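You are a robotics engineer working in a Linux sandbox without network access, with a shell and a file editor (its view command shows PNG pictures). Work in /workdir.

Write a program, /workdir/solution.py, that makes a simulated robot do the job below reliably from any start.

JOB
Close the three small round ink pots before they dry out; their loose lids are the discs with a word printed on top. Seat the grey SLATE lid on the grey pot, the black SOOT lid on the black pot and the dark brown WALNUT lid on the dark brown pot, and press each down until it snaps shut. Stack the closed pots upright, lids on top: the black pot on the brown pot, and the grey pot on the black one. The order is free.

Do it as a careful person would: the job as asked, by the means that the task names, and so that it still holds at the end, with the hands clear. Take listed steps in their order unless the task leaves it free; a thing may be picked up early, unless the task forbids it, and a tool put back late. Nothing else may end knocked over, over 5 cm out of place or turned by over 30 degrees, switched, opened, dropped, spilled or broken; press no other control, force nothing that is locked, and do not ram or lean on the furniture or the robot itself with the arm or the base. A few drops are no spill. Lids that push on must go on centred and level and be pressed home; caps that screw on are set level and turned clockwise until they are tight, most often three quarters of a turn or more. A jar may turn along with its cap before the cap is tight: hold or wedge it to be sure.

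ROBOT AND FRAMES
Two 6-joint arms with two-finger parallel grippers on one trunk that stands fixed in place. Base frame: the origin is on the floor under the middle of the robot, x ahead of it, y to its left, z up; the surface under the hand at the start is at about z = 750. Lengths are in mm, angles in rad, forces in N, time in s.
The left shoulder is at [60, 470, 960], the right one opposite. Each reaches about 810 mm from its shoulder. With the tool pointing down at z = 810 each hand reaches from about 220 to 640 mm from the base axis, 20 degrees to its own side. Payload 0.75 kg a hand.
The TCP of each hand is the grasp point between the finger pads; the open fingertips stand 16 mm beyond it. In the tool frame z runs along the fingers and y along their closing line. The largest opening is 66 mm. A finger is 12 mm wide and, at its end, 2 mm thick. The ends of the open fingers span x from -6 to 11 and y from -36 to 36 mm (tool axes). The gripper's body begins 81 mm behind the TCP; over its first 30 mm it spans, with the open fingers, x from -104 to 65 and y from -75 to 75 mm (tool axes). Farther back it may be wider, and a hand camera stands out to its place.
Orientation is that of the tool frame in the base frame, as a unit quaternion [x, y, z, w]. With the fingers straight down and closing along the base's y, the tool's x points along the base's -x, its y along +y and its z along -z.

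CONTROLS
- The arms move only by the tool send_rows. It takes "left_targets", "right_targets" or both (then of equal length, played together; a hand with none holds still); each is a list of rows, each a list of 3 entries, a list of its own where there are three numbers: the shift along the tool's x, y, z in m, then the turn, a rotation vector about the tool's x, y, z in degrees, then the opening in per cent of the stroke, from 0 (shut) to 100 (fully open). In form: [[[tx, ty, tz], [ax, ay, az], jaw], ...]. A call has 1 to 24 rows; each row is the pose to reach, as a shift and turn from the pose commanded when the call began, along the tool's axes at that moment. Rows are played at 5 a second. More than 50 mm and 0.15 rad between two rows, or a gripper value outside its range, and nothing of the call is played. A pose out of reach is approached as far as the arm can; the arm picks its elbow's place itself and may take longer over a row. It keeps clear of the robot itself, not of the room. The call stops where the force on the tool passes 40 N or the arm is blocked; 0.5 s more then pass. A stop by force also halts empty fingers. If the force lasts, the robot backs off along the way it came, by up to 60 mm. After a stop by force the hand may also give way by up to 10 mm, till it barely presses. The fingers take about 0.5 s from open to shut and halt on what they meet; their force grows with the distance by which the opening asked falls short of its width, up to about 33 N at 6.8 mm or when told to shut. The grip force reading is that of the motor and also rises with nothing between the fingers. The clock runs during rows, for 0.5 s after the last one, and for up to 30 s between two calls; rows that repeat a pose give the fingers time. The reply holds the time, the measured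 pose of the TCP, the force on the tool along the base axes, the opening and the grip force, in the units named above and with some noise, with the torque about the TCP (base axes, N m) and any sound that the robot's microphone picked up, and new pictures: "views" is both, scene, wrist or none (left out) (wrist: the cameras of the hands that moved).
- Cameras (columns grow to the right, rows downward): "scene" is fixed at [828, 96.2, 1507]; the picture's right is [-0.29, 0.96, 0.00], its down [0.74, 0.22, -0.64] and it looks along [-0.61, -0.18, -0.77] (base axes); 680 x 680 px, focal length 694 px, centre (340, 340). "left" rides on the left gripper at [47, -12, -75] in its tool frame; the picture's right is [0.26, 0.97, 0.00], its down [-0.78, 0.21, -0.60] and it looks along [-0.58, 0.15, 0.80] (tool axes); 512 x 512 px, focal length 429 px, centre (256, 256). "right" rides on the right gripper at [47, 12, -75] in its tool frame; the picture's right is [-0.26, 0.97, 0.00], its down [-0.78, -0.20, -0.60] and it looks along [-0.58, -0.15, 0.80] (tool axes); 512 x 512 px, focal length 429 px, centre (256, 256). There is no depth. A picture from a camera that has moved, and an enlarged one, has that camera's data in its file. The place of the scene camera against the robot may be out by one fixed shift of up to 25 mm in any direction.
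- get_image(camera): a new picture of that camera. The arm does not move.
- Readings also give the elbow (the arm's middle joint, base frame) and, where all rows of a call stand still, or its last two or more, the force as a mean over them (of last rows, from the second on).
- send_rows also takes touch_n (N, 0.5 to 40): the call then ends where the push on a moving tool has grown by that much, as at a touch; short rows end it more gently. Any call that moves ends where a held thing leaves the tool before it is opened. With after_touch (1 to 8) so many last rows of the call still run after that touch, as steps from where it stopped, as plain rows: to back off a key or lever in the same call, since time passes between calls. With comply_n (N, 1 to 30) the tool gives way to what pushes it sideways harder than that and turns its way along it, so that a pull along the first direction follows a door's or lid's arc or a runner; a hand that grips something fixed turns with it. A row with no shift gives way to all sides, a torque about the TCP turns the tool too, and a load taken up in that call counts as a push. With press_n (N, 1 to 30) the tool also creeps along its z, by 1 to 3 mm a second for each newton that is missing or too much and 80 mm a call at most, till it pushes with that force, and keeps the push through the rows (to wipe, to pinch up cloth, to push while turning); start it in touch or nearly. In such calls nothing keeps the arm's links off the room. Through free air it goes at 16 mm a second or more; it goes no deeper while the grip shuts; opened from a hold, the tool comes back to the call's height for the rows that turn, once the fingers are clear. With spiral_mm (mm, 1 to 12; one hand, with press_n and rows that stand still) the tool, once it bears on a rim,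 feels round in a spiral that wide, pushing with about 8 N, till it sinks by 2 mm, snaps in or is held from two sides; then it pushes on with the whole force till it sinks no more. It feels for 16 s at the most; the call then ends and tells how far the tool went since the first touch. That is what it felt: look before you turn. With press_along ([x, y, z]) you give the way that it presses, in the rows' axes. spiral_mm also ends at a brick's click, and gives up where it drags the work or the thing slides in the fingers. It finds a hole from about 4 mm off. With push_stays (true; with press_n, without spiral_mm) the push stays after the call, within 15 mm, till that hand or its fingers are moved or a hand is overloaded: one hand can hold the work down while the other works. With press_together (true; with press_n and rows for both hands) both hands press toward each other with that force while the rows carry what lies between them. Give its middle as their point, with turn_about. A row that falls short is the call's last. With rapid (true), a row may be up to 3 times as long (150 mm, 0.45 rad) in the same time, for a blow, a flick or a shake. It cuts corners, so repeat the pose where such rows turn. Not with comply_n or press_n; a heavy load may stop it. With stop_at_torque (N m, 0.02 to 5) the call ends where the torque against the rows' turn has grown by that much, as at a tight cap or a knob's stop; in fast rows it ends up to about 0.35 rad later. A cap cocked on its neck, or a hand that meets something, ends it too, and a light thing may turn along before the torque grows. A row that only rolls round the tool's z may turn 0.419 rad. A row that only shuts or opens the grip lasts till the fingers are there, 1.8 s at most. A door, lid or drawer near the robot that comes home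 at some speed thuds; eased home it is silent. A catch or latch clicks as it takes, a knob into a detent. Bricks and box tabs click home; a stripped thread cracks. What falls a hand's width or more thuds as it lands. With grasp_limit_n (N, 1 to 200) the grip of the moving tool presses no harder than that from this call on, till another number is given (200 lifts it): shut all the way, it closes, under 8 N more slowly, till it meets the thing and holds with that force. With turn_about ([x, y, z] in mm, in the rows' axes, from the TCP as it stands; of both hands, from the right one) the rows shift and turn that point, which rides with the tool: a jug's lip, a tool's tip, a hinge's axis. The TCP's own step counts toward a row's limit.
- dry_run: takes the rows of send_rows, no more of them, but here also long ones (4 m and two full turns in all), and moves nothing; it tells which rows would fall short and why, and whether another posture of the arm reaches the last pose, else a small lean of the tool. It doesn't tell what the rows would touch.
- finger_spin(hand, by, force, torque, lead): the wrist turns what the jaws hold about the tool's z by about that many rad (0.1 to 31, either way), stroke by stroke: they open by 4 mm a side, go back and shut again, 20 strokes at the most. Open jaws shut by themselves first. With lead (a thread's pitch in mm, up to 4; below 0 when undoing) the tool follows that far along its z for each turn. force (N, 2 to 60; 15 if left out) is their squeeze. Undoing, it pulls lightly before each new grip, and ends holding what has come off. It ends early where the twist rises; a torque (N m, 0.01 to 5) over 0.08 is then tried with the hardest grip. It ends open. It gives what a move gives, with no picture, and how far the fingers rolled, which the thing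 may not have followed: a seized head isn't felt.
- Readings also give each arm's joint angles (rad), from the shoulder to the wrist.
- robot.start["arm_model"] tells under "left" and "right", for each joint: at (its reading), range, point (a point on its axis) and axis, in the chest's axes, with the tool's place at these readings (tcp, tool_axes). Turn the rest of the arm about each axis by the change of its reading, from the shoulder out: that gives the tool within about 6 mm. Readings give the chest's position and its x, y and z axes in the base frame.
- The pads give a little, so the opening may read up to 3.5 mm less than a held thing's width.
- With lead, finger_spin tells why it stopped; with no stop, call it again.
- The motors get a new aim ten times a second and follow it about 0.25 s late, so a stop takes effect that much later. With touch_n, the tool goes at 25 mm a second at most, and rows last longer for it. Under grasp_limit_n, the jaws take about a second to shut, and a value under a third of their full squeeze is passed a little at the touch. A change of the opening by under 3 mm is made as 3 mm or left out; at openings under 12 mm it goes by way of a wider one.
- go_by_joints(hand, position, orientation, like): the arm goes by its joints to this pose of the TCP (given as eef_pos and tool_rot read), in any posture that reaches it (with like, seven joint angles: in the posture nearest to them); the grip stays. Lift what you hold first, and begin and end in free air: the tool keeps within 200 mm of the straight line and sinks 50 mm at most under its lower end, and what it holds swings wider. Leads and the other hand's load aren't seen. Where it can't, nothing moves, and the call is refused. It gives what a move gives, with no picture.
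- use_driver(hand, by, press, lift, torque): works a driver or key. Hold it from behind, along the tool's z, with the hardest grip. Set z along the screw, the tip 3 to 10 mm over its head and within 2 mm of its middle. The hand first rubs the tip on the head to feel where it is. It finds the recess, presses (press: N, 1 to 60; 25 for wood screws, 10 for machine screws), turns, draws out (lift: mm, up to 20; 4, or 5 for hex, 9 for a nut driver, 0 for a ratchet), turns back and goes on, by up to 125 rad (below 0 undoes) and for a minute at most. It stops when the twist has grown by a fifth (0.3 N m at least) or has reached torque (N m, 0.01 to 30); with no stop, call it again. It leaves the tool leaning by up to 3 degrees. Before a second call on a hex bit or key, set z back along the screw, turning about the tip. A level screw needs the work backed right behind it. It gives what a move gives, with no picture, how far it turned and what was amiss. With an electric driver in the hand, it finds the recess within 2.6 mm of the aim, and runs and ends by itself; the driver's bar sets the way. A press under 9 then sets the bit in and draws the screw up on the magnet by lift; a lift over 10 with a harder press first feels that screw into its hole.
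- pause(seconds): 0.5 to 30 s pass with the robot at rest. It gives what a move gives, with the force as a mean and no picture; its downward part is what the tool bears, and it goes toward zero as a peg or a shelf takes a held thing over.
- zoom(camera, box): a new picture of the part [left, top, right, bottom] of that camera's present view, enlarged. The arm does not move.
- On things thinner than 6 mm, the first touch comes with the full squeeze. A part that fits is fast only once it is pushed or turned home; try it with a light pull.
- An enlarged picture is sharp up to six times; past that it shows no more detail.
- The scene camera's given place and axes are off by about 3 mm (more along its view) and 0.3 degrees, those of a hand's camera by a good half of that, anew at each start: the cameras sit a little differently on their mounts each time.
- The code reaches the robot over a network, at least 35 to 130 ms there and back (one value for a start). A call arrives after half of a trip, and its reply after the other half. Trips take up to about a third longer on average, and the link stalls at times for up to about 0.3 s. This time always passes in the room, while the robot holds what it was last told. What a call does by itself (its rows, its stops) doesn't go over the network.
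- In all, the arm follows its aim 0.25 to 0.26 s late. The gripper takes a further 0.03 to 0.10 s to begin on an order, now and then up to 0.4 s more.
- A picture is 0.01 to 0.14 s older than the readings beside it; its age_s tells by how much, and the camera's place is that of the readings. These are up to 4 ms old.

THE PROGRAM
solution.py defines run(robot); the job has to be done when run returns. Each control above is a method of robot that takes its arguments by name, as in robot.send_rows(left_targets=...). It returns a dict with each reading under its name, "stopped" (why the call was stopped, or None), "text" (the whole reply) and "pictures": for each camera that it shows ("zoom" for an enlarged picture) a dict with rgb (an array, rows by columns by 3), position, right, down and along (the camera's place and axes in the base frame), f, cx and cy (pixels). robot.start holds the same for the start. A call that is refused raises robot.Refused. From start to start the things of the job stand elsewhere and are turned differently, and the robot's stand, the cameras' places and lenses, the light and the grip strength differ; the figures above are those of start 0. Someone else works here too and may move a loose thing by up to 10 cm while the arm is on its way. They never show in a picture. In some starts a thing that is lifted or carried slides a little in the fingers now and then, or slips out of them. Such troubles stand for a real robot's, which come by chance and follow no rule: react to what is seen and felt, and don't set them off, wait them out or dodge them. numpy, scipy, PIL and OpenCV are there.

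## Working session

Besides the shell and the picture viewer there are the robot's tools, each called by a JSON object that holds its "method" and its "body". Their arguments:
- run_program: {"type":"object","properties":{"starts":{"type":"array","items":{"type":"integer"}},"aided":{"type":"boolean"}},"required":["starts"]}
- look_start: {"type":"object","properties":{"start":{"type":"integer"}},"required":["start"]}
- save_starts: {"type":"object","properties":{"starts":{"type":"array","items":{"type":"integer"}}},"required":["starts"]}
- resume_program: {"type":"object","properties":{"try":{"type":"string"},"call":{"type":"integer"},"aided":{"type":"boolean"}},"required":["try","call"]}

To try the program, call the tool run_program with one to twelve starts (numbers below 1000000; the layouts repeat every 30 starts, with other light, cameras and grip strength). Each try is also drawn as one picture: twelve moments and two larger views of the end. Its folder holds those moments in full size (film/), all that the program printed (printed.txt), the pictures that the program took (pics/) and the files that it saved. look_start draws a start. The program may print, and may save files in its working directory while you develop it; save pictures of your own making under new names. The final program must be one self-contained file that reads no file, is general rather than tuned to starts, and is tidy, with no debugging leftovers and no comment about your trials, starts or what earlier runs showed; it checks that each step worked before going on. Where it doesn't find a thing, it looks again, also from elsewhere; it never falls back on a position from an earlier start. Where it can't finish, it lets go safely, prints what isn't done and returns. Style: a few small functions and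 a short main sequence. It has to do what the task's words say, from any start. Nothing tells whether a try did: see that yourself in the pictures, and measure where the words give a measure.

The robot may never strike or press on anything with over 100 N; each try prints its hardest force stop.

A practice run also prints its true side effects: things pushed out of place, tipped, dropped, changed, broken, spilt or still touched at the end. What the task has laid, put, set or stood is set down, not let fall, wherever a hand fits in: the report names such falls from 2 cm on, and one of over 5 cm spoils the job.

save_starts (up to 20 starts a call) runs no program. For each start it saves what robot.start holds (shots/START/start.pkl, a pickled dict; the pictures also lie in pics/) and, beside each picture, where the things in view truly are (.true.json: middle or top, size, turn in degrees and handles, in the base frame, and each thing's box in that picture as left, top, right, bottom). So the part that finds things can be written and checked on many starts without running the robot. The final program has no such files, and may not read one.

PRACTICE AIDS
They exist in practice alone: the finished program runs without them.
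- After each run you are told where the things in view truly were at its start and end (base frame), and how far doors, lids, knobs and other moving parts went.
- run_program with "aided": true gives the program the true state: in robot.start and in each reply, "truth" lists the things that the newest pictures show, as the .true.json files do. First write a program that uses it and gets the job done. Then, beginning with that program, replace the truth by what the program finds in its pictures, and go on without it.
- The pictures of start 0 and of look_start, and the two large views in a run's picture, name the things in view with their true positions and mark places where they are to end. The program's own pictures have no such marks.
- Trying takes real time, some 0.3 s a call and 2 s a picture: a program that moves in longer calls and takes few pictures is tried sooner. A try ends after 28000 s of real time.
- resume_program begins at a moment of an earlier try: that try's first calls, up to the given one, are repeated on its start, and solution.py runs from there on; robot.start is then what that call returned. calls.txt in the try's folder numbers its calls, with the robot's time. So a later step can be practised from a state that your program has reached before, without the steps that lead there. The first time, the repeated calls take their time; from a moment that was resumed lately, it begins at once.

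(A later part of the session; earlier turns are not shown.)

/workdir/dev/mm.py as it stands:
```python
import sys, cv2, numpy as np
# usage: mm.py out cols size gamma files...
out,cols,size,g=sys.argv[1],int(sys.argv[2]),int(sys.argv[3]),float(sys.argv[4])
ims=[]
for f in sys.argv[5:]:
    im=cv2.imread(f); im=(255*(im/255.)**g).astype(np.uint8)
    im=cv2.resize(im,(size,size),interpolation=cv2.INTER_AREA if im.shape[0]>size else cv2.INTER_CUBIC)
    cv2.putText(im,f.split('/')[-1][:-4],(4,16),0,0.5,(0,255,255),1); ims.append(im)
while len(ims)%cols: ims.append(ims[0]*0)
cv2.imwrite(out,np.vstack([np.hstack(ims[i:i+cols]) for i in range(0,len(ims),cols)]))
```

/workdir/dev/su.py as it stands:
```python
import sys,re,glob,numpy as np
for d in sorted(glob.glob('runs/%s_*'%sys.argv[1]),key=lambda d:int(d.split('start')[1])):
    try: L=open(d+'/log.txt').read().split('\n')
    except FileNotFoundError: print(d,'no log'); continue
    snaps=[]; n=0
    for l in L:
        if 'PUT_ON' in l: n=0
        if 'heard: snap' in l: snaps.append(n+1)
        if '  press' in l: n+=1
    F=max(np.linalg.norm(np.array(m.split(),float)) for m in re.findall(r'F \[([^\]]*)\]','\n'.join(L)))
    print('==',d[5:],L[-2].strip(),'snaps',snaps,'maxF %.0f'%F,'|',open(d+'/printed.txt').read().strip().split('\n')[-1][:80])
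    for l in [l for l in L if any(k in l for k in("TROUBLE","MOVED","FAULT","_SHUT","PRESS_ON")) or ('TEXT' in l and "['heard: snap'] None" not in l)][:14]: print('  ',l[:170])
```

{"method": "run_program", "body": {"starts": [213,220,221,222,223,224,225,226,227,228,229], "aided": true}}

```text
start 213: the program ran to its end; ended at 343 s after 259 calls; force stops 0; side effects: none; picture: runs/038_start213/film.png
truly, at the start (base frame, mm): walnut ink pot middle [443.0, -49.0, 758.0], turned 147.0 degrees; soot ink pot middle [337.0, 14.0, 759.0], turned -66.0 degrees; slate ink pot middle [475.0, -289.0, 757.0], turned 122.0 degrees; walnut ink pot lid middle [360.0, 90.0, 753.0], turned -90.0 degrees; soot ink pot lid middle [360.0, -50.0, 753.0], turned -90.0 degrees; washi tape roll middle [410.0, -310.0, 757.0], turned -90.0 degrees; slate ink pot lid middle [360.0, -190.0, 753.0], turned -90.0 degrees; album tie middle [659.0, -257.0, 753.0]; album tie middle [678.0, -280.0, 753.0]; grid craft mat middle [709.0, -279.0, 751.0], turned -90.0 degrees; striped album page middle [710.0, -133.0, 782.0], turned to -0.0 degrees (shut 0.0, open 180.0); olive album page middle [707.0, -133.0, 773.0], turned to -0.0 degrees (shut 0.0, open 180.0); lace tag middle [717.0, -122.0, 785.0], turned -44.0 degrees; brown album page middle [708.0, -133.0, 764.0], turned to -0.0 degrees (shut 0.0, open 180.0); paper bag album middle [706.0, -130.0, 767.0], turned -66.0 degrees; floral pull-out card middle [754.0, -211.0, 785.0], turned -66.0 degrees
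truly, at the end (base frame, mm): walnut ink pot middle [442.0, -51.0, 758.0], turned 147.0 degrees; soot ink pot middle [443.0, -52.0, 777.0], turned -72.0 degrees; slate ink pot middle [445.0, -52.0, 795.0], turned 146.0 degrees; walnut ink pot lid middle [442.0, -51.0, 764.0], turned -104.0 degrees; soot ink pot lid middle [443.0, -52.0, 784.0], turned -96.0 degrees; washi tape roll middle [410.0, -310.0, 757.0], turned -90.0 degrees; colored pencil middle [385.0, 634.0, 753.0], turned -117.0 degrees; colored pencil middle [398.0, 701.0, 753.0], turned -103.0 degrees; chipboard tag middle [585.0, 380.0, 750.0], turned -2.0 degrees; torn blotted tag middle [578.0, 515.0, 750.0], turned -76.0 degrees; rubber stamp middle [575.0, -575.0, 764.0], turned -84.0 degrees; colored pencil middle [405.0, 745.0, 753.0], turned -97.0 degrees; chipboard card middle [595.0, 245.0, 750.0], turned -87.0 degrees; rubber stamp middle [635.0, -572.0, 764.0], turned -95.0 degrees; slate ink pot lid middle [445.0, -52.0, 800.0], turned -84.0 degrees
truly, parts that move: striped album page turns from 0 (shut) to 180 (open) degrees: -0 at the start, -0 to -0 on the way, -0 at the end; olive album page turns from 0 (shut) to 180 (open) degrees: -0 at the start, -0 to -0 on the way, -0 at the end; brown album page turns from 0 (shut) to 180 (open) degrees: -0 at the start, -0 to -0 on the way, -0 at the end; red album page turns from 0 (shut) to 180 (open) degrees: 180.5 at the start, 180.5 to 180.5 on the way, 180.5 at the end; album cover turns from 0 (shut) to 180 (open) degrees: 180.5 at the start, 180.5 to 180.5 on the way, 180.5 at the end
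Trouble: it is not where it was
The pots are closed and stacked.

start 220: the program ran to its end; ended at 373 s after 286 calls; force stops 0; side effects: none; picture: runs/038_start220/film.png
truly, at the start (base frame, mm): walnut ink pot middle [339.0, 206.0, 758.0], turned -44.0 degrees; soot ink pot middle [471.0, -28.0, 759.0], turned -57.0 degrees; slate ink pot middle [506.0, -106.0, 757.0], turned -67.0 degrees; walnut ink pot lid middle [360.0, 140.0, 753.0], turned -90.0 degrees; soot ink pot lid middle [360.0, 0.0, 753.0], turned -90.0 degrees; slate ink pot lid middle [360.0, -140.0, 753.0], turned -90.0 degrees; washi tape roll middle [410.0, -260.0, 757.0], turned -90.0 degrees; chipboard card middle [595.0, 295.0, 750.0], turned -87.0 degrees; album tie middle [659.0, -207.0, 753.0]; album tie middle [678.0, -230.0, 753.0]; album tie middle [643.0, 181.0, 752.0]; journal card middle [635.0, 79.0, 766.0], turned 114.0 degrees; striped album page middle [710.0, -83.0, 782.0], turned to -0.0 degrees (shut 0.0, open 180.0); olive album page middle [707.0, -83.0, 773.0], turned to -0.0 degrees (shut 0.0, open 180.0); red album page middle [644.0, 63.0, 766.0], turned to 180.5 degrees (shut 0.0, open 180.0); album tie middle [662.0, 173.0, 752.0]
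truly, at the end (base frame, mm): walnut ink pot middle [338.0, 206.0, 758.0], turned -44.0 degrees; soot ink pot middle [339.0, 206.0, 777.0], turned -130.0 degrees; slate ink pot middle [338.0, 206.0, 795.0], turned -34.0 degrees; walnut ink pot lid middle [338.0, 206.0, 764.0], turned -85.0 degrees; soot ink pot lid middle [339.0, 206.0, 784.0], turned -173.0 degrees; slate ink pot lid middle [338.0, 206.0, 800.0], turned -65.0 degrees; washi tape roll middle [410.0, -260.0, 757.0], turned -90.0 degrees; rubber stamp middle [575.0, -525.0, 764.0], turned -84.0 degrees; chipboard card middle [595.0, 295.0, 750.0], turned -87.0 degrees; rubber stamp middle [635.0, -522.0, 764.0], turned -95.0 degrees
truly, parts that move: striped album page turns from 0 (shut) to 180 (open) degrees: -0 at the start, -0 to -0 on the way, -0 at the end; olive album page turns from 0 (shut) to 180 (open) degrees: -0 at the start, -0 to -0 on the way, -0 at the end; red album page turns from 0 (shut) to 180 (open) degrees: 180.5 at the start, 180.5 to 180.5 on the way, 180.5 at the end; album cover turns from 0 (shut) to 180 (open) degrees: 180.5 at the start, 180.5 to 180.5 on the way, 180.5 at the end; brown album page turns from 0 (shut) to 180 (open) degrees: -0 at the start, -0 to -0 on the way, -0 at the end
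The pots are closed and stacked.

start 221: the program ran to its end; ended at 454 s after 311 calls; force stops 0; side effects: none; picture: runs/038_start221/film.png
truly, at the start (base frame, mm): walnut ink pot middle [452.0, 48.0, 758.0], turned 107.0 degrees; soot ink pot middle [445.0, -34.0, 759.0], turned -156.0 degrees; slate ink pot middle [481.0, -319.0, 757.0], turned 139.0 degrees; walnut ink pot lid middle [360.0, 90.0, 753.0], turned -90.0 degrees; soot ink pot lid middle [360.0, -50.0, 753.0], turned -90.0 degrees; washi tape roll middle [410.0, -310.0, 757.0], turned -90.0 degrees; slate ink pot lid middle [360.0, -190.0, 753.0], turned -90.0 degrees; album tie middle [659.0, -257.0, 753.0]; album tie middle [678.0, -280.0, 753.0]; rubber stamp middle [575.0, -575.0, 764.0], turned -84.0 degrees; grid craft mat middle [709.0, -279.0, 751.0], turned -90.0 degrees; floral pull-out card middle [754.0, -211.0, 785.0], turned -66.0 degrees; journal card middle [635.0, 30.0, 766.0], turned 114.0 degrees; red album page middle [644.0, 13.0, 766.0], turned to 180.5 degrees (shut 0.0, open 180.0); striped album page middle [710.0, -133.0, 782.0], turned to -0.0 degrees (shut 0.0, open 180.0); chipboard card middle [595.0, 245.0, 750.0], turned -87.0 degrees
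truly, at the end (base frame, mm): walnut ink pot middle [506.0, 99.0, 758.0], turned 109.0 degrees; soot ink pot middle [506.0, 99.0, 777.0], turned -142.0 degrees; slate ink pot middle [507.0, 100.0, 795.0], turned -166.0 degrees; walnut ink pot lid middle [506.0, 99.0, 764.0], turned -79.0 degrees; soot ink pot lid middle [506.0, 99.0, 784.0], turned -151.0 degrees; washi tape roll middle [410.0, -310.0, 757.0], turned -90.0 degrees; rubber stamp middle [575.0, -575.0, 764.0], turned -84.0 degrees; chipboard card middle [595.0, 245.0, 750.0], turned -87.0 degrees; slate ink pot lid middle [507.0, 100.0, 800.0], turned -56.0 degrees; rubber stamp middle [635.0, -572.0, 764.0], turned -95.0 degrees
truly, parts that move: red album page turns from 0 (shut) to 180 (open) degrees: 180.5 at the start, 180.5 to 180.5 on the way, 180.5 at the end; striped album page turns from 0 (shut) to 180 (open) degrees: -0 at the start, -0 to -0 on the way, -0 at the end; album cover turns from 0 (shut) to 180 (open) degrees: 180.5 at the start, 180.5 to 180.5 on the way, 180.5 at the end; olive album page turns from 0 (shut) to 180 (open) degrees: -0 at the start, -0 to -0 on the way, -0 at the end; brown album page turns from 0 (shut) to 180 (open) degrees: -0 at the start, -0 to -0 on the way, -0 at the end
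Trouble: it is not where it was
Trouble: the walnut pot is not where it was
Trouble: the slate pot is not where it was
The pots are closed and stacked.

start 222: the program ran to its end; ended at 421 s after 295 calls; force stops 0; side effects: none; picture: runs/038_start222/film.png
truly, at the start (base frame, mm): walnut ink pot middle [543.0, 126.0, 758.0], turned -129.0 degrees; soot ink pot middle [391.0, -69.0, 759.0], turned 7.0 degrees; slate ink pot middle [560.0, -191.0, 757.0], turned 160.0 degrees; walnut ink pot lid middle [410.0, 140.0, 753.0], turned -90.0 degrees; soot ink pot lid middle [410.0, 0.0, 753.0], turned -90.0 degrees; colored pencil middle [435.0, 684.0, 753.0], turned -117.0 degrees; colored pencil middle [448.0, 751.0, 753.0], turned -103.0 degrees; slate ink pot lid middle [410.0, -140.0, 753.0], turned -90.0 degrees; colored pencil middle [456.0, 794.0, 753.0], turned -97.0 degrees; washi tape roll middle [460.0, -260.0, 757.0], turned -90.0 degrees; torn blotted tag middle [628.0, 565.0, 750.0], turned -76.0 degrees; album tie middle [709.0, -207.0, 753.0]
truly, at the end (base frame, mm): walnut ink pot middle [521.0, 206.0, 758.0], turned -124.0 degrees; soot ink pot middle [521.0, 205.0, 777.0], turned 35.0 degrees; slate ink pot middle [521.0, 206.0, 795.0], turned -150.0 degrees; walnut ink pot lid middle [521.0, 206.0, 764.0], turned -76.0 degrees; soot ink pot lid middle [521.0, 205.0, 784.0], turned -65.0 degrees; washi tape roll middle [460.0, -260.0, 757.0], turned -90.0 degrees; slate ink pot lid middle [521.0, 206.0, 800.0], turned -54.0 degrees; rubber stamp middle [625.0, -525.0, 764.0], turned -84.0 degrees; chipboard tag middle [635.0, 430.0, 750.0], turned -2.0 degrees; chipboard card middle [645.0, 295.0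, 750.0], turned -87.0 degrees
truly, parts that move: red album page turns from 0 (shut) to 180 (open) degrees: 180.5 at the start, 180.5 to 180.5 on the way, 180.5 at the end; album cover turns from 0 (shut) to 180 (open) degrees: 180.5 at the start, 180.5 to 180.5 on the way, 180.5 at the end; olive album page turns from 0 (shut) to 180 (open) degrees: -0 at the start, -0 to -0 on the way, -0 at the end; striped album page turns from 0 (shut) to 180 (open) degrees: -0 at the start, -0 to -0 on the way, -0 at the end; brown album page turns from 0 (shut) to 180 (open) degrees: -0 at the start, -0 to -0 on the way, -0 at the end
Trouble: it is not where it was
Trouble: the walnut pot is not where it was
The pots are closed and stacked.

start 223: the program ran to its end; ended at 286 s after 224 calls; force stops 0; side effects: none; picture: runs/038_start223/film.png
truly, at the start (base frame, mm): walnut ink pot middle [510.0, 3.0, 758.0], turned 158.0 degrees; soot ink pot middle [428.0, -116.0, 759.0], turned -153.0 degrees; slate ink pot middle [540.0, -120.0, 757.0], turned -170.0 degrees; walnut ink pot lid middle [410.0, 90.0, 753.0], turned -90.0 degrees; soot ink pot lid middle [410.0, -50.0, 753.0], turned -90.0 degrees; slate ink pot lid middle [410.0, -190.0, 753.0], turned -90.0 degrees; washi tape roll middle [460.0, -310.0, 757.0], turned -90.0 degrees; album tie middle [709.0, -257.0, 753.0]; journal card middle [685.0, 29.0, 766.0], turned 114.0 degrees; red album page middle [694.0, 13.0, 766.0], turned to 180.5 degrees (shut 0.0, open 180.0); album tie middle [728.0, -280.0, 753.0]; album cover middle [692.0, 13.0, 756.0], turned to 180.5 degrees (shut 0.0, open 180.0); chipboard card middle [645.0, 245.0, 750.0], turned -87.0 degrees;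 album tie middle [693.0, 131.0, 752.0]; album tie middle [712.0, 123.0, 752.0]; grid craft mat middle [759.0, -279.0, 751.0], turned -90.0 degrees
truly, at the end (base frame, mm): walnut ink pot middle [510.0, 3.0, 758.0], turned 158.0 degrees; soot ink pot middle [509.0, 2.0, 777.0], turned -130.0 degrees; slate ink pot middle [511.0, 0.0, 795.0], turned -160.0 degrees; walnut ink pot lid middle [510.0, 3.0, 764.0], turned -88.0 degrees; soot ink pot lid middle [509.0, 2.0, 784.0], turned -73.0 degrees; washi tape roll middle [460.0, -310.0, 757.0], turned -90.0 degrees; chipboard tag middle [635.0, 380.0, 750.0], turned -2.0 degrees; rubber stamp middle [625.0, -575.0, 764.0], turned -84.0 degrees
truly, parts that move: red album page turns from 0 (shut) to 180 (open) degrees: 180.5 at the start, 180.5 to 180.5 on the way, 180.5 at the end; album cover turns from 0 (shut) to 180 (open) degrees: 180.5 at the start, 180.5 to 180.5 on the way, 180.5 at the end; striped album page turns from 0 (shut) to 180 (open) degrees: -0 at the start, -0 to -0 on the way, -0 at the end; olive album page turns from 0 (shut) to 180 (open) degrees: -0 at the start, -0 to -0 on the way, -0 at the end; brown album page turns from 0 (shut) to 180 (open) degrees: -0 at the start, -0 to -0 on the way, -0 at the end
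The pots are closed and stacked.

start 224: the program ran to its end; ended at 294 s after 218 calls; force stops 0; side effects: none; picture: runs/038_start224/film.png
truly, at the start (base frame, mm): walnut ink pot middle [383.0, 77.0, 758.0], turned -90.0 degrees; soot ink pot middle [491.0, -19.0, 759.0], turned 132.0 degrees; slate ink pot middle [432.0, -148.0, 757.0], turned -19.0 degrees; walnut ink pot lid middle [360.0, 140.0, 753.0], turned -90.0 degrees; soot ink pot lid middle [360.0, 0.0, 753.0], turned -90.0 degrees; slate ink pot lid middle [360.0, -140.0, 753.0], turned -90.0 degrees; washi tape roll middle [410.0, -260.0, 757.0], turned -90.0 degrees; chipboard card middle [595.0, 295.0, 750.0], turned -87.0 degrees; album tie middle [643.0, 181.0, 752.0]; journal card middle [635.0, 80.0, 766.0], turned 114.0 degrees; album tie middle [662.0, 174.0, 752.0]; red album page middle [644.0, 63.0, 766.0], turned to 180.5 degrees (shut 0.0, open 180.0); album cover middle [642.0, 63.0, 756.0], turned to 180.5 degrees (shut 0.0, open 180.0); chipboard tag middle [585.0, 430.0, 750.0], turned -2.0 degrees; chipboard card middle [690.0, 300.0, 750.0], turned -94.0 degrees
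truly, at the end (base frame, mm): walnut ink pot middle [383.0, 77.0, 758.0], turned -90.0 degrees; soot ink pot middle [383.0, 76.0, 777.0], turned 145.0 degrees; slate ink pot middle [384.0, 77.0, 795.0], turned -1.0 degrees; walnut ink pot lid middle [383.0, 77.0, 764.0], turned -92.0 degrees; soot ink pot lid middle [383.0, 76.0, 784.0], turned -87.0 degrees; washi tape roll middle [410.0, -260.0, 757.0], turned -90.0 degrees; rubber stamp middle [575.0, -525.0, 764.0], turned -84.0 degrees; slate ink pot lid middle [384.0, 77.0, 800.0], turned -79.0 degrees; rubber stamp middle [635.0, -522.0, 764.0], turned -95.0 degrees
truly, parts that move: red album page turns from 0 (shut) to 180 (open) degrees: 180.5 at the start, 180.5 to 180.5 on the way, 180.5 at the end; album cover turns from 0 (shut) to 180 (open) degrees: 180.5 at the start, 180.5 to 180.5 on the way, 180.5 at the end; striped album page turns from 0 (shut) to 180 (open) degrees: -0 at the start, -0 to -0 on the way, -0 at the end; olive album page turns from 0 (shut) to 180 (open) degrees: -0 at the start, -0 to -0 on the way, -0 at the end; brown album page turns from 0 (shut) to 180 (open) degrees: -0 at the start, -0 to -0 on the way, -0 at the end
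The pots are closed and stacked.

start 225: the program ran to its end; ended at 417 s after 309 calls; force stops 0; side effects: none; picture: runs/038_start225/film.png
truly, at the start (base frame, mm): walnut ink pot middle [407.0, 209.0, 758.0], turned -37.0 degrees; soot ink pot middle [485.0, -59.0, 759.0], turned 55.0 degrees; slate ink pot middle [489.0, -287.0, 757.0], turned 48.0 degrees; walnut ink pot lid middle [360.0, 90.0, 753.0], turned -90.0 degrees; soot ink pot lid middle [360.0, -50.0, 753.0], turned -90.0 degrees; slate ink pot lid middle [360.0, -190.0, 753.0], turned -90.0 degrees; washi tape roll middle [410.0, -310.0, 757.0], turned -90.0 degrees; album tie middle [659.0, -257.0, 753.0]; chipboard card middle [595.0, 245.0, 750.0], turned -87.0 degrees; album tie middle [678.0, -280.0, 753.0]; striped album page middle [710.0, -133.0, 782.0], turned to -0.0 degrees (shut 0.0, open 180.0); journal card middle [635.0, 29.0, 766.0], turned 114.0 degrees; olive album page middle [707.0, -133.0, 773.0], turned to -0.0 degrees (shut 0.0, open 180.0); album tie middle [643.0, 131.0, 752.0]; lace tag middle [717.0, -122.0, 785.0], turned -44.0 degrees; red album page middle [644.0, 13.0, 766.0], turned to 180.5 degrees (shut 0.0, open 180.0)
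truly, at the end (base frame, mm): walnut ink pot middle [406.0, 210.0, 758.0], turned -38.0 degrees; soot ink pot middle [405.0, 210.0, 777.0], turned 88.0 degrees; slate ink pot middle [405.0, 211.0, 795.0], turned 105.0 degrees; walnut ink pot lid middle [406.0, 210.0, 764.0], turned -75.0 degrees; soot ink pot lid middle [405.0, 210.0, 784.0], turned -66.0 degrees; washi tape roll middle [410.0, -310.0, 757.0], turned -90.0 degrees; slate ink pot lid middle [405.0, 211.0, 800.0], turned -53.0 degrees; rubber stamp middle [575.0, -575.0, 764.0], turned -84.0 degrees; chipboard card middle [595.0, 245.0, 750.0], turned -87.0 degrees; rubber stamp middle [635.0, -572.0, 764.0], turned -95.0 degrees
truly, parts that move: striped album page turns from 0 (shut) to 180 (open) degrees: -0 at the start, -0 to -0 on the way, -0 at the end; olive album page turns from 0 (shut) to 180 (open) degrees: -0 at the start, -0 to -0 on the way, -0 at the end; red album page turns from 0 (shut) to 180 (open) degrees: 180.5 at the start, 180.5 to 180.5 on the way, 180.5 at the end; album cover turns from 0 (shut) to 180 (open) degrees: 180.5 at the start, 180.5 to 180.5 on the way, 180.5 at the end; brown album page turns from 0 (shut) to 180 (open) degrees: -0 at the start, -0 to -0 on the way, -0 at the end
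The pots are closed and stacked.

start 226: the program ran to its end; ended at 413 s after 300 calls; force stops 0; side effects: none; picture: runs/038_start226/film.png
truly, at the start (base frame, mm): walnut ink pot middle [480.0, 120.0, 758.0], turned 141.0 degrees; soot ink pot middle [440.0, -92.0, 759.0], turned 63.0 degrees; slate ink pot middle [434.0, -213.0, 757.0], turned -46.0 degrees; walnut ink pot lid middle [360.0, 40.0, 753.0], turned -90.0 degrees; soot ink pot lid middle [360.0, -100.0, 753.0], turned -90.0 degrees; slate ink pot lid middle [360.0, -240.0, 753.0], turned -90.0 degrees; washi tape roll middle [410.0, -360.0, 757.0], turned -90.0 degrees; chipboard card middle [595.0, 195.0, 750.0], turned -87.0 degrees; album tie middle [643.0, 81.0, 752.0]; journal card middle [635.0, -21.0, 766.0], turned 114.0 degrees; red album page middle [644.0, -37.0, 766.0], turned to 180.5 degrees (shut 0.0, open 180.0); album tie middle [662.0, 73.0, 752.0]; album cover middle [642.0, -37.0, 756.0], turned to 180.5 degrees (shut 0.0, open 180.0); album tie middle [659.0, -307.0, 753.0]; striped album page middle [710.0, -183.0, 782.0], turned to -0.0 degrees (shut 0.0, open 180.0); lace tag middle [717.0, -172.0, 785.0], turned -44.0 degrees
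truly, at the end (base frame, mm): walnut ink pot middle [480.0, 120.0, 758.0], turned 142.0 degrees; soot ink pot middle [480.0, 122.0, 776.0], turned 93.0 degrees; slate ink pot middle [481.0, 122.0, 794.0], turned -6.0 degrees; walnut ink pot lid middle [480.0, 120.0, 764.0], turned -75.0 degrees; soot ink pot lid middle [480.0, 122.0, 784.0], turned -67.0 degrees; washi tape roll middle [410.0, -360.0, 757.0], turned -90.0 degrees; slate ink pot lid middle [481.0, 122.0, 800.0], turned -53.0 degrees; rubber stamp middle [575.0, -625.0, 764.0], turned -84.0 degrees; rubber stamp middle [635.0, -622.0, 764.0], turned -95.0 degrees; chipboard card middle [595.0, 195.0, 750.0], turned -87.0 degrees; album tie middle [659.0, -307.0, 753.0]
truly, parts that move: red album page turns from 0 (shut) to 180 (open) degrees: 180.5 at the start, 180.5 to 180.5 on the way, 180.5 at the end; album cover turns from 0 (shut) to 180 (open) degrees: 180.5 at the start, 180.5 to 180.5 on the way, 180.5 at the end; striped album page turns from 0 (shut) to 180 (open) degrees: -0 at the start, -0 to -0 on the way, -0 at the end; olive album page turns from 0 (shut) to 180 (open) degrees: -0 at the start, -0 to -0 on the way, -0 at the end; brown album page turns from 0 (shut) to 180 (open) degrees: -0 at the start, -0 to -0 on the way, -0 at the end
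The pots are closed and stacked.

start 227: the program ran to its end; ended at 416 s after 276 calls; force stops 0; side effects: none; picture: runs/038_start227/film.png
truly, at the start (base frame, mm): walnut ink pot middle [315.0, 150.0, 758.0], turned -169.0 degrees; soot ink pot middle [421.0, -24.0, 759.0], turned -178.0 degrees; slate ink pot middle [461.0, -261.0, 757.0], turned -130.0 degrees; walnut ink pot lid middle [310.0, 90.0, 753.0], turned -90.0 degrees; soot ink pot lid middle [310.0, -50.0, 753.0], turned -90.0 degrees; slate ink pot lid middle [310.0, -190.0, 753.0], turned -90.0 degrees; washi tape roll middle [360.0, -310.0, 757.0], turned -90.0 degrees; album tie middle [609.0, -257.0, 753.0]; journal card middle [585.0, 29.0, 766.0], turned 114.0 degrees; chipboard card middle [545.0, 245.0, 750.0], turned -87.0 degrees; red album page middle [594.0, 13.0, 766.0], turned to 180.5 degrees (shut 0.0, open 180.0); album tie middle [593.0, 131.0, 752.0]; album tie middle [628.0, -280.0, 753.0]; album cover middle [592.0, 13.0, 756.0], turned to 180.5 degrees (shut 0.0, open 180.0); striped album page middle [660.0, -133.0, 782.0], turned to -0.0 degrees (shut 0.0, open 180.0); olive album page middle [657.0, -133.0, 773.0], turned to -0.0 degrees (shut 0.0, open 180.0)
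truly, at the end (base frame, mm): walnut ink pot middle [315.0, 150.0, 758.0], turned -169.0 degrees; soot ink pot middle [315.0, 152.0, 777.0], turned -174.0 degrees; slate ink pot middle [316.0, 152.0, 795.0], turned -85.0 degrees; walnut ink pot lid middle [315.0, 150.0, 764.0], turned -87.0 degrees; soot ink pot lid middle [315.0, 152.0, 784.0], turned -94.0 degrees; washi tape roll middle [360.0, -310.0, 757.0], turned -90.0 degrees; slate ink pot lid middle [316.0, 152.0, 800.0], turned -67.0 degrees; rubber stamp middle [525.0, -575.0, 764.0], turned -84.0 degrees; chipboard card middle [545.0, 245.0, 750.0], turned -87.0 degrees; rubber stamp middle [585.0, -572.0, 764.0], turned -95.0 degrees; album tie middle [609.0, -257.0, 753.0]; album tie middle [628.0, -280.0, 753.0]
truly, parts that move: red album page turns from 0 (shut) to 180 (open) degrees: 180.5 at the start, 180.5 to 180.5 on the way, 180.5 at the end; album cover turns from 0 (shut) to 180 (open) degrees: 180.5 at the start, 180.5 to 180.5 on the way, 180.5 at the end; striped album page turns from 0 (shut) to 180 (open) degrees: -0 at the start, -0 to -0 on the way, -0 at the end; olive album page turns from 0 (shut) to 180 (open) degrees: -0 at the start, -0 to -0 on the way, -0 at the end; brown album page turns from 0 (shut) to 180 (open) degrees: -0 at the start, -0 to -0 on the way, -0 at the end
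The pots are closed and stacked.

start 228: the program ran to its end; ended at 449 s after 327 calls; force stops 0; side effects: none; picture: runs/038_start228/film.png
truly, at the start (base frame, mm): walnut ink pot middle [451.0, 162.0, 758.0], turned -150.0 degrees; soot ink pot middle [387.0, -158.0, 759.0], turned 173.0 degrees; slate ink pot middle [528.0, -376.0, 757.0], turned -178.0 degrees; walnut ink pot lid middle [410.0, 40.0, 753.0], turned -90.0 degrees; soot ink pot lid middle [410.0, -100.0, 753.0], turned -90.0 degrees; washi tape roll middle [460.0, -360.0, 757.0], turned -90.0 degrees; slate ink pot lid middle [410.0, -240.0, 753.0], turned -90.0 degrees; chipboard card middle [645.0, 195.0, 750.0], turned -87.0 degrees; album tie middle [693.0, 81.0, 752.0]; journal card middle [685.0, -20.0, 766.0], turned 114.0 degrees; album tie middle [712.0, 74.0, 752.0]; red album page middle [694.0, -37.0, 766.0], turned to 180.5 degrees (shut 0.0, open 180.0); album cover middle [692.0, -37.0, 756.0], turned to 180.5 degrees (shut 0.0, open 180.0); chipboard tag middle [635.0, 330.0, 750.0], turned -2.0 degrees; album tie middle [709.0, -307.0, 753.0]; chipboard card middle [740.0, 200.0, 750.0], turned -94.0 degrees
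truly, at the end (base frame, mm): walnut ink pot middle [449.0, 161.0, 758.0], turned -151.0 degrees; soot ink pot middle [447.0, 159.0, 777.0], turned -157.0 degrees; slate ink pot middle [447.0, 159.0, 795.0], turned -121.0 degrees; walnut ink pot lid middle [449.0, 161.0, 764.0], turned -78.0 degrees; soot ink pot lid middle [447.0, 159.0, 784.0], turned -67.0 degrees; washi tape roll middle [460.0, -360.0, 757.0], turned -90.0 degrees; slate ink pot lid middle [447.0, 159.0, 800.0], turned -55.0 degrees; chipboard tag middle [635.0, 330.0, 750.0], turned -2.0 degrees; rubber stamp middle [625.0, -625.0, 764.0], turned -84.0 degrees
truly, parts that move: red album page turns from 0 (shut) to 180 (open) degrees: 180.5 at the start, 180.5 to 180.5 on the way, 180.5 at the end; album cover turns from 0 (shut) to 180 (open) degrees: 180.5 at the start, 180.5 to 180.5 on the way, 180.5 at the end; olive album page turns from 0 (shut) to 180 (open) degrees: -0 at the start, -0 to -0 on the way, -0 at the end; striped album page turns from 0 (shut) to 180 (open) degrees: -0 at the start, -0 to -0 on the way, -0 at the end; brown album page turns from 0 (shut) to 180 (open) degrees: -0 at the start, -0 to -0 on the way, -0 at the end
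Trouble: it is not where it was
Trouble: the soot pot is not where it was
The pots are closed and stacked.

start 229: the program ran to its end; ended at 381 s after 284 calls; force stops 0; side effects: none; picture: runs/038_start229/film.png
truly, at the start (base frame, mm): walnut ink pot middle [454.0, 153.0, 758.0], turned -142.0 degrees; soot ink pot middle [504.0, -64.0, 759.0], turned -14.0 degrees; slate ink pot middle [422.0, -233.0, 757.0], turned 87.0 degrees; walnut ink pot lid middle [360.0, 90.0, 753.0], turned -90.0 degrees; soot ink pot lid middle [360.0, -50.0, 753.0], turned -90.0 degrees; slate ink pot lid middle [360.0, -190.0, 753.0], turned -90.0 degrees; washi tape roll middle [410.0, -310.0, 757.0], turned -90.0 degrees; chipboard card middle [595.0, 245.0, 750.0], turned -87.0 degrees; album tie middle [643.0, 131.0, 752.0]; journal card middle [635.0, 29.0, 766.0], turned 114.0 degrees; red album page middle [644.0, 13.0, 766.0], turned to 180.5 degrees (shut 0.0, open 180.0); album tie middle [662.0, 123.0, 752.0]; album cover middle [642.0, 13.0, 756.0], turned to 180.5 degrees (shut 0.0, open 180.0); chipboard tag middle [585.0, 380.0, 750.0], turned -2.0 degrees; chipboard card middle [690.0, 250.0, 750.0], turned -94.0 degrees; album tie middle [659.0, -257.0, 753.0]
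truly, at the end (base frame, mm): walnut ink pot middle [453.0, 153.0, 758.0], turned -143.0 degrees; soot ink pot middle [453.0, 153.0, 777.0], turned 20.0 degrees; slate ink pot middle [452.0, 154.0, 795.0], turned 129.0 degrees; walnut ink pot lid middle [453.0, 153.0, 764.0], turned -77.0 degrees; soot ink pot lid middle [453.0, 153.0, 784.0], turned -70.0 degrees; washi tape roll middle [410.0, -310.0, 757.0], turned -90.0 degrees; slate ink pot lid middle [452.0, 154.0, 800.0], turned -58.0 degrees; rubber stamp middle [575.0, -575.0, 764.0], turned -84.0 degrees; chipboard card middle [595.0, 245.0, 750.0], turned -87.0 degrees; rubber stamp middle [635.0, -572.0, 764.0], turned -95.0 degrees
truly, parts that move: red album page turns from 0 (shut) to 180 (open) degrees: 180.5 at the start, 180.5 to 180.5 on the way, 180.5 at the end; album cover turns from 0 (shut) to 180 (open) degrees: 180.5 at the start, 180.5 to 180.5 on the way, 180.5 at the end; olive album page turns from 0 (shut) to 180 (open) degrees: -0 at the start, -0 to -0 on the way, -0 at the end; striped album page turns from 0 (shut) to 180 (open) degrees: -0 at the start, -0 to -0 on the way, -0 at the end; brown album page turns from 0 (shut) to 180 (open) degrees: -0 at the start, -0 to -0 on the way, -0 at the end
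The pots are closed and stacked.
```

```bash
cd /workdir && cp dev/sol.py dev/sol_v38.py && python3 dev/su.py 038
```

```text
== 038_start213 343.1 #259 END cpu 107.00 snaps [1, 1, 1] maxF 35 | The pots are closed and stacked.
    111.2 #73 MOVED soot ink pot [337.0, 14.0, 759.0] [303.0, -31.0, 759.0]
    111.2 #74 TROUBLE in sight : it is not where it was
== 038_start220 373.3 #286 END cpu 96.01 snaps [1, 1, 1] maxF 30 | The pots are closed and stacked.
== 038_start221 454.1 #311 END cpu 143.12 snaps [1, 1, 1] maxF 34 | The pots are closed and stacked.
     33.1 #14 MOVED walnut ink pot [452.0, 48.0, 758.0] [508.0, 97.0, 758.0]
     33.1 #15 TROUBLE in sight : it is not where it was
     47.8 #28 TROUBLE in inspect : the walnut pot is not where it was
    210.3 #133 TROUBLE in inspect : the slate pot is not where it was
== 038_start222 421.2 #295 END cpu 101.85 snaps [1, 1, 1] maxF 34 | The pots are closed and stacked.
     28.6 #12 MOVED walnut ink pot [543.0, 126.0, 758.0] [522.0, 205.0, 758.0]
     28.6 #13 TROUBLE in sight : it is not where it was
     45.3 #28 TROUBLE in inspect : the walnut pot is not where it was
== 038_start223 285.5 #224 END cpu 89.12 snaps [1, 1, 1] maxF 33 | The pots are closed and stacked.
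== 038_start224 294.4 #218 END cpu 82.08 snaps [1, 1, 1] maxF 33 | The pots are closed and stacked.
== 038_start225 417.0 #309 END cpu 92.31 snaps [1, 1, 1] maxF 31 | The pots are closed and stacked.
== 038_start226 412.9 #300 END cpu 93.68 snaps [1, 1, 1] maxF 29 | The pots are closed and stacked.
== 038_start227 416.0 #276 END cpu 146.93 snaps [1, 1, 1] maxF 28 | The pots are closed and stacked.
== 038_start228 448.6 #327 END cpu 115.15 snaps [1, 1, 1] maxF 35 | The pots are closed and stacked.
     96.2 #65 MOVED soot ink pot [387.0, -158.0, 759.0] [445.0, -165.0, 759.0]
     96.2 #66 TROUBLE in sight : it is not where it was
    114.2 #80 TROUBLE in inspect : the soot pot is not where it was
== 038_start229 381.1 #284 END cpu 81.00 snaps [1, 1, 1] maxF 32 | The pots are closed and stacked.
```

```bash
cd /workdir && grep -n -E "id |SCAN|INSPECT|TROUBLE|TRANSFER|MOVE_ASIDE" runs/038_start221/log.txt | sed -n 1,90p | cut -c1-230
```

```text
3:   0.0 #0 =====TRANSFER walnut lid walnut pot
4:   0.0 #0 FIND walnut lid walnut pot
6:   2.7 #1 SCAN left [450. 140. 750.] 330.00
8:   4.9 #4    id [376.5  74.  760. ] ['walnut lid'] [375.6  74.  755.4] [-1.9  1.1] merit 1.40 ([360.0, 90.0], [750.0, 757.0], 0)
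9:   4.9 #5    id [474.   30.5 760. ] ['walnut pot'] [469.4  32.6 758.9] [-1.8  1.3] merit 0.41 ([452.0, 48.0], [750.0, 766.0], 0)
12:   4.9 #5 INSPECT left walnut lid
13:   4.9 #5 SCAN left [364.8  81.  758.6] 130.00
15:  15.4 #8    id [364.2  81.4 760. ] ['walnut lid'] [362.6  81.8 752.4] [-0.8 -0.8] merit 1.46 ([360.0, 90.0], [750.0, 757.0], 0)
16:  15.4 #9    id [461.5  35.9 760. ] ['walnut pot'] [455.5  38.5 755. ] [-1.3 -0.9] merit 0.46 ([452.0, 48.0], [750.0, 766.0], 0)
17:  15.4 #9 INSPECT left walnut pot
18:  15.4 #9 SCAN left [453.   36.4 769.2] 130.00
20:  24.0 #12    id [457.2  33.8 760. ] ['walnut pot'] [453.4  38.6 751.3] [-0.1 -0. ] merit 0.41 ([452.0, 48.0], [750.0, 766.0], 0)
21:  24.0 #13    id [449.5 -47.1 760. ] ['soot pot'] [447.2 -45.2 751.3] [-0.4  0.3] merit 0.48 ([445.0, -34.0], [750.0, 768.0], 0)
28:  33.1 #15 TROUBLE in sight : it is not where it was
30:  33.1 #15 =====TRANSFER walnut lid walnut pot
31:  33.1 #15 FIND walnut lid walnut pot
34:  33.1 #15 INSPECT left walnut lid
35:  33.1 #15 SCAN left [360.   79.7 759.1] 130.00
37:  36.7 #18    id [359.7  80.  760. ] ['walnut lid'] [359.9  79.8 751.8] [ 0.1 -0.2] merit 1.46 ([360.0, 90.0], [750.0, 757.0], 0)
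38:  36.7 #18 INSPECT left walnut pot
39:  36.7 #18 SCAN left [452.7  39.  766.5] 130.00
41:  40.4 #21    id [455.7  37.2 760. ] none
42:  40.4 #22    id [449.2 -47.6 760. ] ['soot pot'] [446.5 -44.6 750.7] [-0.2  0.2] merit 0.48 ([445.0, -34.0], [750.0, 768.0], 0)
43:  40.4 #22 SCAN left [452.7  39.  750.9] 330.00
45:  47.8 #25    id [358.2 -73.5 760. ] ['soot lid'] [357.6 -72.3 755.6] [0.8 1.7] merit 1.48 ([360.0, -50.0], [750.0, 757.0], 0)
46:  47.8 #26    id [355.2  67.5 760. ] ['walnut lid'] [356.1  68.6 748.7] [0.5 1.2] merit 1.43 ([360.0, 90.0], [750.0, 757.0], 0)
47:  47.8 #27    id [445.2 -57.  760. ] ['soot pot'] [444.2 -55.1 751.1] [0.7 2. ] merit 0.44 ([445.0, -34.0], [750.0, 768.0], 0)
48:  47.8 #28    id [502.2  76.5 760. ] ['walnut pot'] [504.7  78.5 746.5] [1. 2.] merit 0.45 ([508.0, 97.0], [750.0, 766.0], 0)
49:  47.8 #28 TROUBLE in inspect : the walnut pot is not where it was
51:  47.8 #28 =====TRANSFER walnut lid walnut pot
52:  47.8 #28 FIND walnut lid walnut pot
55:  47.8 #28 INSPECT left walnut lid
56:  47.8 #28 SCAN left [360.6  79.9 758. ] 130.00
58:  63.5 #31    id [359.7  80.5 760. ] ['walnut lid'] [363.7  82.4 752.6] [-1.1 -1.1] merit 1.45 ([360.0, 90.0], [750.0, 757.0], 0)
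59:  63.5 #32    id [432.6 -29.6 760. ] ['slate pot'] [440.4 -34.7 767.2] [-1.6 -0.5] merit 0.40 ([481.0, -319.0], [750.0, 764.0], 0)
60:  63.5 #32 INSPECT left walnut pot
61:  63.5 #32 SCAN left [509.2  89.8 766.6] 130.00
63:  71.4 #35    id [512.3  88.4 760. ] ['walnut pot'] [509.6  90.6 750.6] [ 0.  -0.4] merit 0.44 ([508.0, 97.0], [750.0, 766.0], 0)
84:  90.5 #50 PUT_ON left walnut lid walnut pot
85:  90.5 #50 SIGHT_UNDER left walnut lid walnut pot
86:  90.5 #50 CARRY left walnut lid [509.7  87.7 784.7]
112: 111.1 #67 =====TRANSFER soot lid soot pot
113: 111.1 #67 FIND soot lid soot pot
117: 115.6 #68 INSPECT right soot lid
118: 115.6 #68 SCAN right [362.  -61.2 760.3] 130.00
120: 118.7 #71    id [362.2 -61.  760. ] ['soot lid'] [364.7 -68.6 746.4] [1.7 4.2] merit 1.51 ([360.0, -50.0], [750.0, 757.0], 0)
121: 118.7 #72    id [447.5 -56.7 760. ] ['soot pot'] [451.4 -55.3 742.2] [1.2 3.4] merit 0.48 ([445.0, -34.0], [750.0, 768.0], 0)
122: 118.7 #72 INSPECT right soot pot
123: 118.7 #72 SCAN right [455.1 -45.5 767.3] 130.00
125: 125.3 #75    id [458.4 -43.2 760. ] ['soot pot'] [452.9 -42.4 749.4] [-0.1 -0.1] merit 0.44 ([445.0, -34.0], [750.0, 768.0], 0)
147: 147.1 #90 PUT_ON right soot lid soot pot
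148: 147.1 #90 SIGHT_UNDER right soot lid soot pot
149: 147.1 #90 CARRY right soot lid [450.8 -38.7 785.2]
178: 169.3 #109 =====TRANSFER slate lid slate pot
179: 169.3 #109 FIND slate lid slate pot
181: 173.3 #110 SCAN left [450. 140. 750.] 330.00
183: 176.1 #113    id [518.4  80.3 760. ] ['walnut pot', 'walnut lid'] [509.3  81.8 755.2] [0.2 1.4] merit 1.36 ([506.0, 99.0], [761.0, 768.0], 0)
185: 182.3 #114 SCAN right [ 450. -140.  750.] 330.00
187: 185.1 #117    id [ 402.  -330.5  760. ] none
188: 185.1 #117    id [ 402.  -330.5  760. ] none
189: 185.1 #118    id [451.2 -55.8 760. ] ['soot pot', 'soot lid'] [447.7 -58.  744.1] [2.  0.5] merit 1.36 ([444.0, -36.0], [763.0, 770.0], 0)
190: 185.1 #119    id [ 351.8 -204.2  760. ] ['slate lid'] [ 355.4 -208.1  748.3] [1.4 0. ] merit 1.36 ([360.0, -190.0], [750.0, 757.0], 0)
191: 185.1 #120    id [ 731.2 -289.9  760. ] none
192: 185.1 #121    id [ 712.9 -233.3  760. ] none
195: 185.1 #121 INSPECT right slate lid
196: 185.1 #121 SCAN right [ 365.5 -206.6  757.3] 130.00
198: 201.5 #124    id [ 364.3 -207.2  760. ] ['slate lid'] [ 361.1 -198.2  748.3] [2.6 0.1] merit 1.37 ([360.0, -190.0], [750.0, 757.0], 0)
199: 201.5 #124 INSPECT right slate pot
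200: 201.5 #124 SCAN right [437.4 -36.5 780.3] 130.00
202: 205.5 #127    id [446.9 -29.9 760. ] ['soot pot', 'soot lid'] [451.2 -46.1 750.8] [0.2 0.1] merit 1.38 ([444.0, -36.0], [763.0, 770.0], 0)
203: 205.5 #127 SCAN right [437.4 -36.5 766.3] 330.00
205: 210.3 #130    id [ 381.9 -218.   760. ] ['slate lid'] [ 377.8 -214.7  761.3] [-2.4  0.8] merit 1.37 ([360.0, -190.0], [750.0, 757.0], 0)
206: 210.3 #131    id [485. -67. 760.] ['soot pot', 'soot lid'] [471.4 -66.2 761.5] [-2.6  1.1] merit 1.37 ([444.0, -36.0], [763.0, 770.0], 0)
207: 210.3 #132    id [558.5  72.3 760. ] ['walnut pot', 'walnut lid'] [540.3  64.4 763. ] [-2.3  1.5] merit 1.36 ([506.0, 99.0], [761.0, 768.0], 0)
208: 210.3 #133    id [452.4 -44.  760. ] none
209: 210.3 #133 TROUBLE in inspect : the slate pot is not where it was
211: 210.3 #133 =====TRANSFER slate lid slate pot
212: 210.3 #133 FIND slate lid slate pot
214: 222.2 #134 SCAN left [450. 140. 750.] 330.00
216: 225.3 #137    id [520.  88. 760.] ['walnut pot', 'walnut lid'] [510.8  89.7 755. ] [0.1 0.2] merit 1.36 ([506.0, 99.0], [761.0, 768.0], 0)
218: 231.2 #138 SCAN right [ 450. -140.  750.] 330.00
220: 234.0 #141    id [ 414. -332.  760.] none
221: 234.0 #142    id [465.  -54.3 760. ] ['soot pot', 'soot lid'] [459.2 -57.5 750.1] [0.2 0.3] merit 1.40 ([444.0, -36.0], [763.0, 770.0], 0)
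222: 234.0 #143    id [ 366. -206.  760.] ['slate lid'] [ 366.4 -207.4  751.2] [0.1 0.1] merit 1.38 ([360.0, -190.0], [750.0, 757.0], 0)
223: 234.0 #144    id [ 758.7 -296.   760. ] none
224: 234.0 #145    id [ 670.5 -120.5  760. ] none
225: 234.0 #145 SCAN right [ 520. -280.  750.] 330.00
227: 245.5 #148    id [ 409. -319.  760.] none
228: 245.5 #149    id [ 473.7 -329.   760. ] ['slate pot'] [ 479.  -330.5  746.5] [ 1.  -0.3] merit 0.40 ([481.0, -319.0], [750.0, 764.0], 0)
229: 245.5 #150    id [ 738.4 -272.3  760. ] none
```

View /workdir/runs/038_start221/film.png

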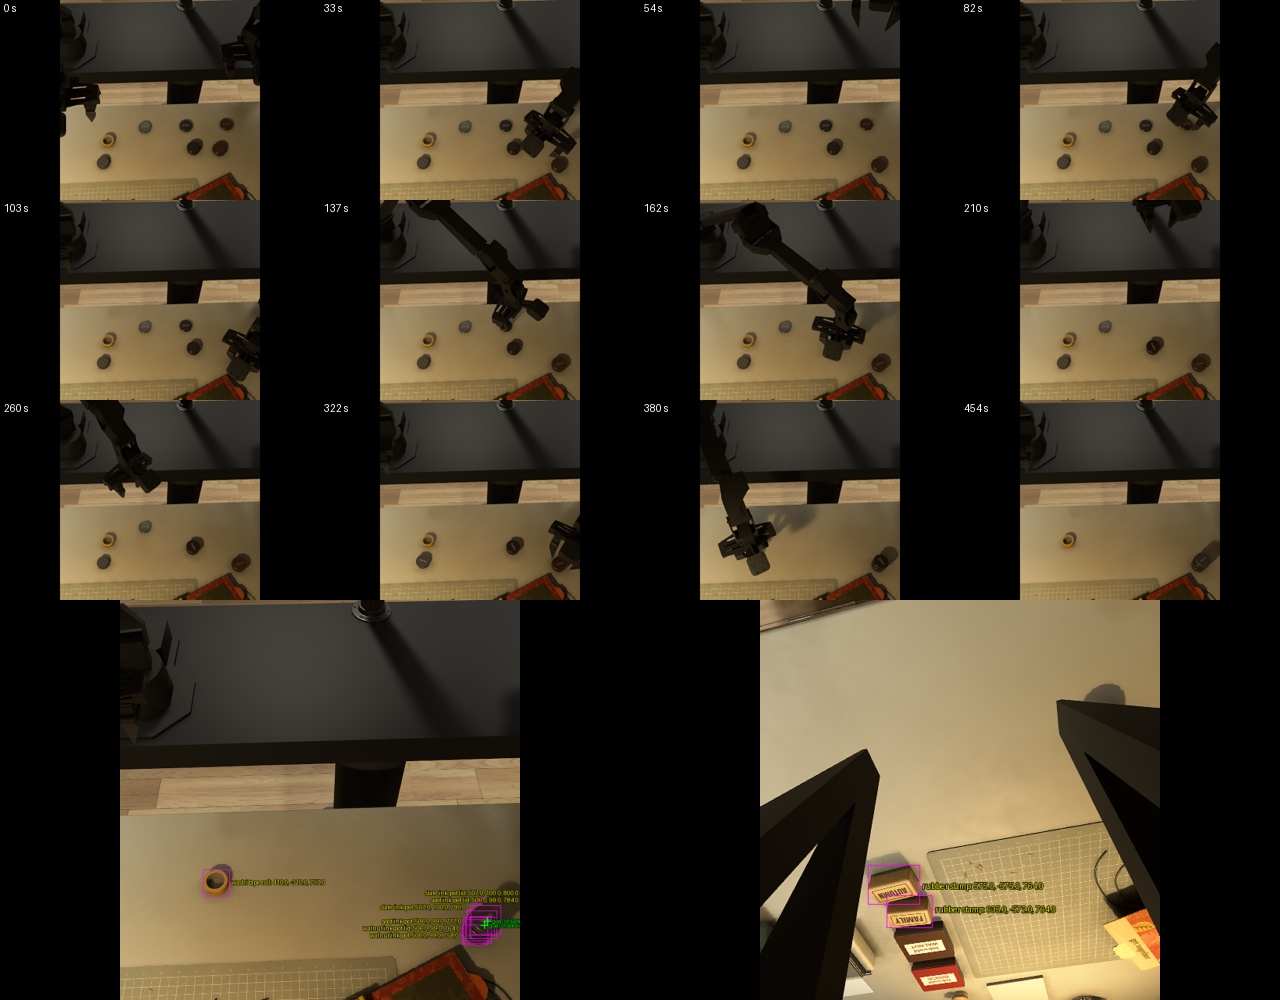

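```bash
cd /workdir && cat dev/idd.py; ls runs/038_start221/ | head -20; python3 dev/mm.py /tmp/a.png 4 300 1 runs/038_start221/f032_id.jpg runs/038_start221/f022_id.jpg runs/038_start221/f149_id.jpg runs/038_start221/f035_id.jpg
```

```text
import sys,pickle,cv2,numpy as np
sys.path.insert(0,'/workdir/dev'); import sol
np.set_printoptions(precision=2,suppress=True,linewidth=200)
def mk(d):
    pic=dict(d['pic']); pic['rgb']=cv2.imdecode(pic['rgb'],1)
    v=sol.View(pic,d['eye'],d['axes']); v.free=cv2.imdecode(d['free'],0); v.rgb=pic['rgb']; return v
if __name__=='__main__':
    D=pickle.load(open(sys.argv[1]+'/data.pkl','rb')); seen=set()
    for d in D:
        if d['kind']=='id' and d['call'] in map(int,sys.argv[3:]) and d['call'] not in seen:
            seen.add(d['call']); v=mk(d); pile=[sys.argv[2]]; prof=sol.profile_of(pile)
            near=sol.along(v.eye,d['near'],sol.TABLE+prof[-1,1])-prof[-1,1]*sol.UP
            b,u,sc=sol.find_body(v,prof,near,sol.UP,d['args'][-1])
            print(d['call'],b,u,'score %.2f'%sc,'warmth %.3f'%sol.warmth(v,prof,b,u),sol.read_word(v,b+prof[-1,1]*u,u),'spread',d['args'][-1])
calls.txt
data.pkl
f004_id.jpg
f005_id.jpg
f008_id.jpg
f009_id.jpg
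f012_id.jpg
f013_id.jpg
f015_sight.jpg
f018_id.jpg
f021_id.jpg
f022_id.jpg
f025_id.jpg
f026_id.jpg
f027_id.jpg
f028_id.jpg
f031_id.jpg
f032_id.jpg
f035_id.jpg
f037_sight.jpg
```

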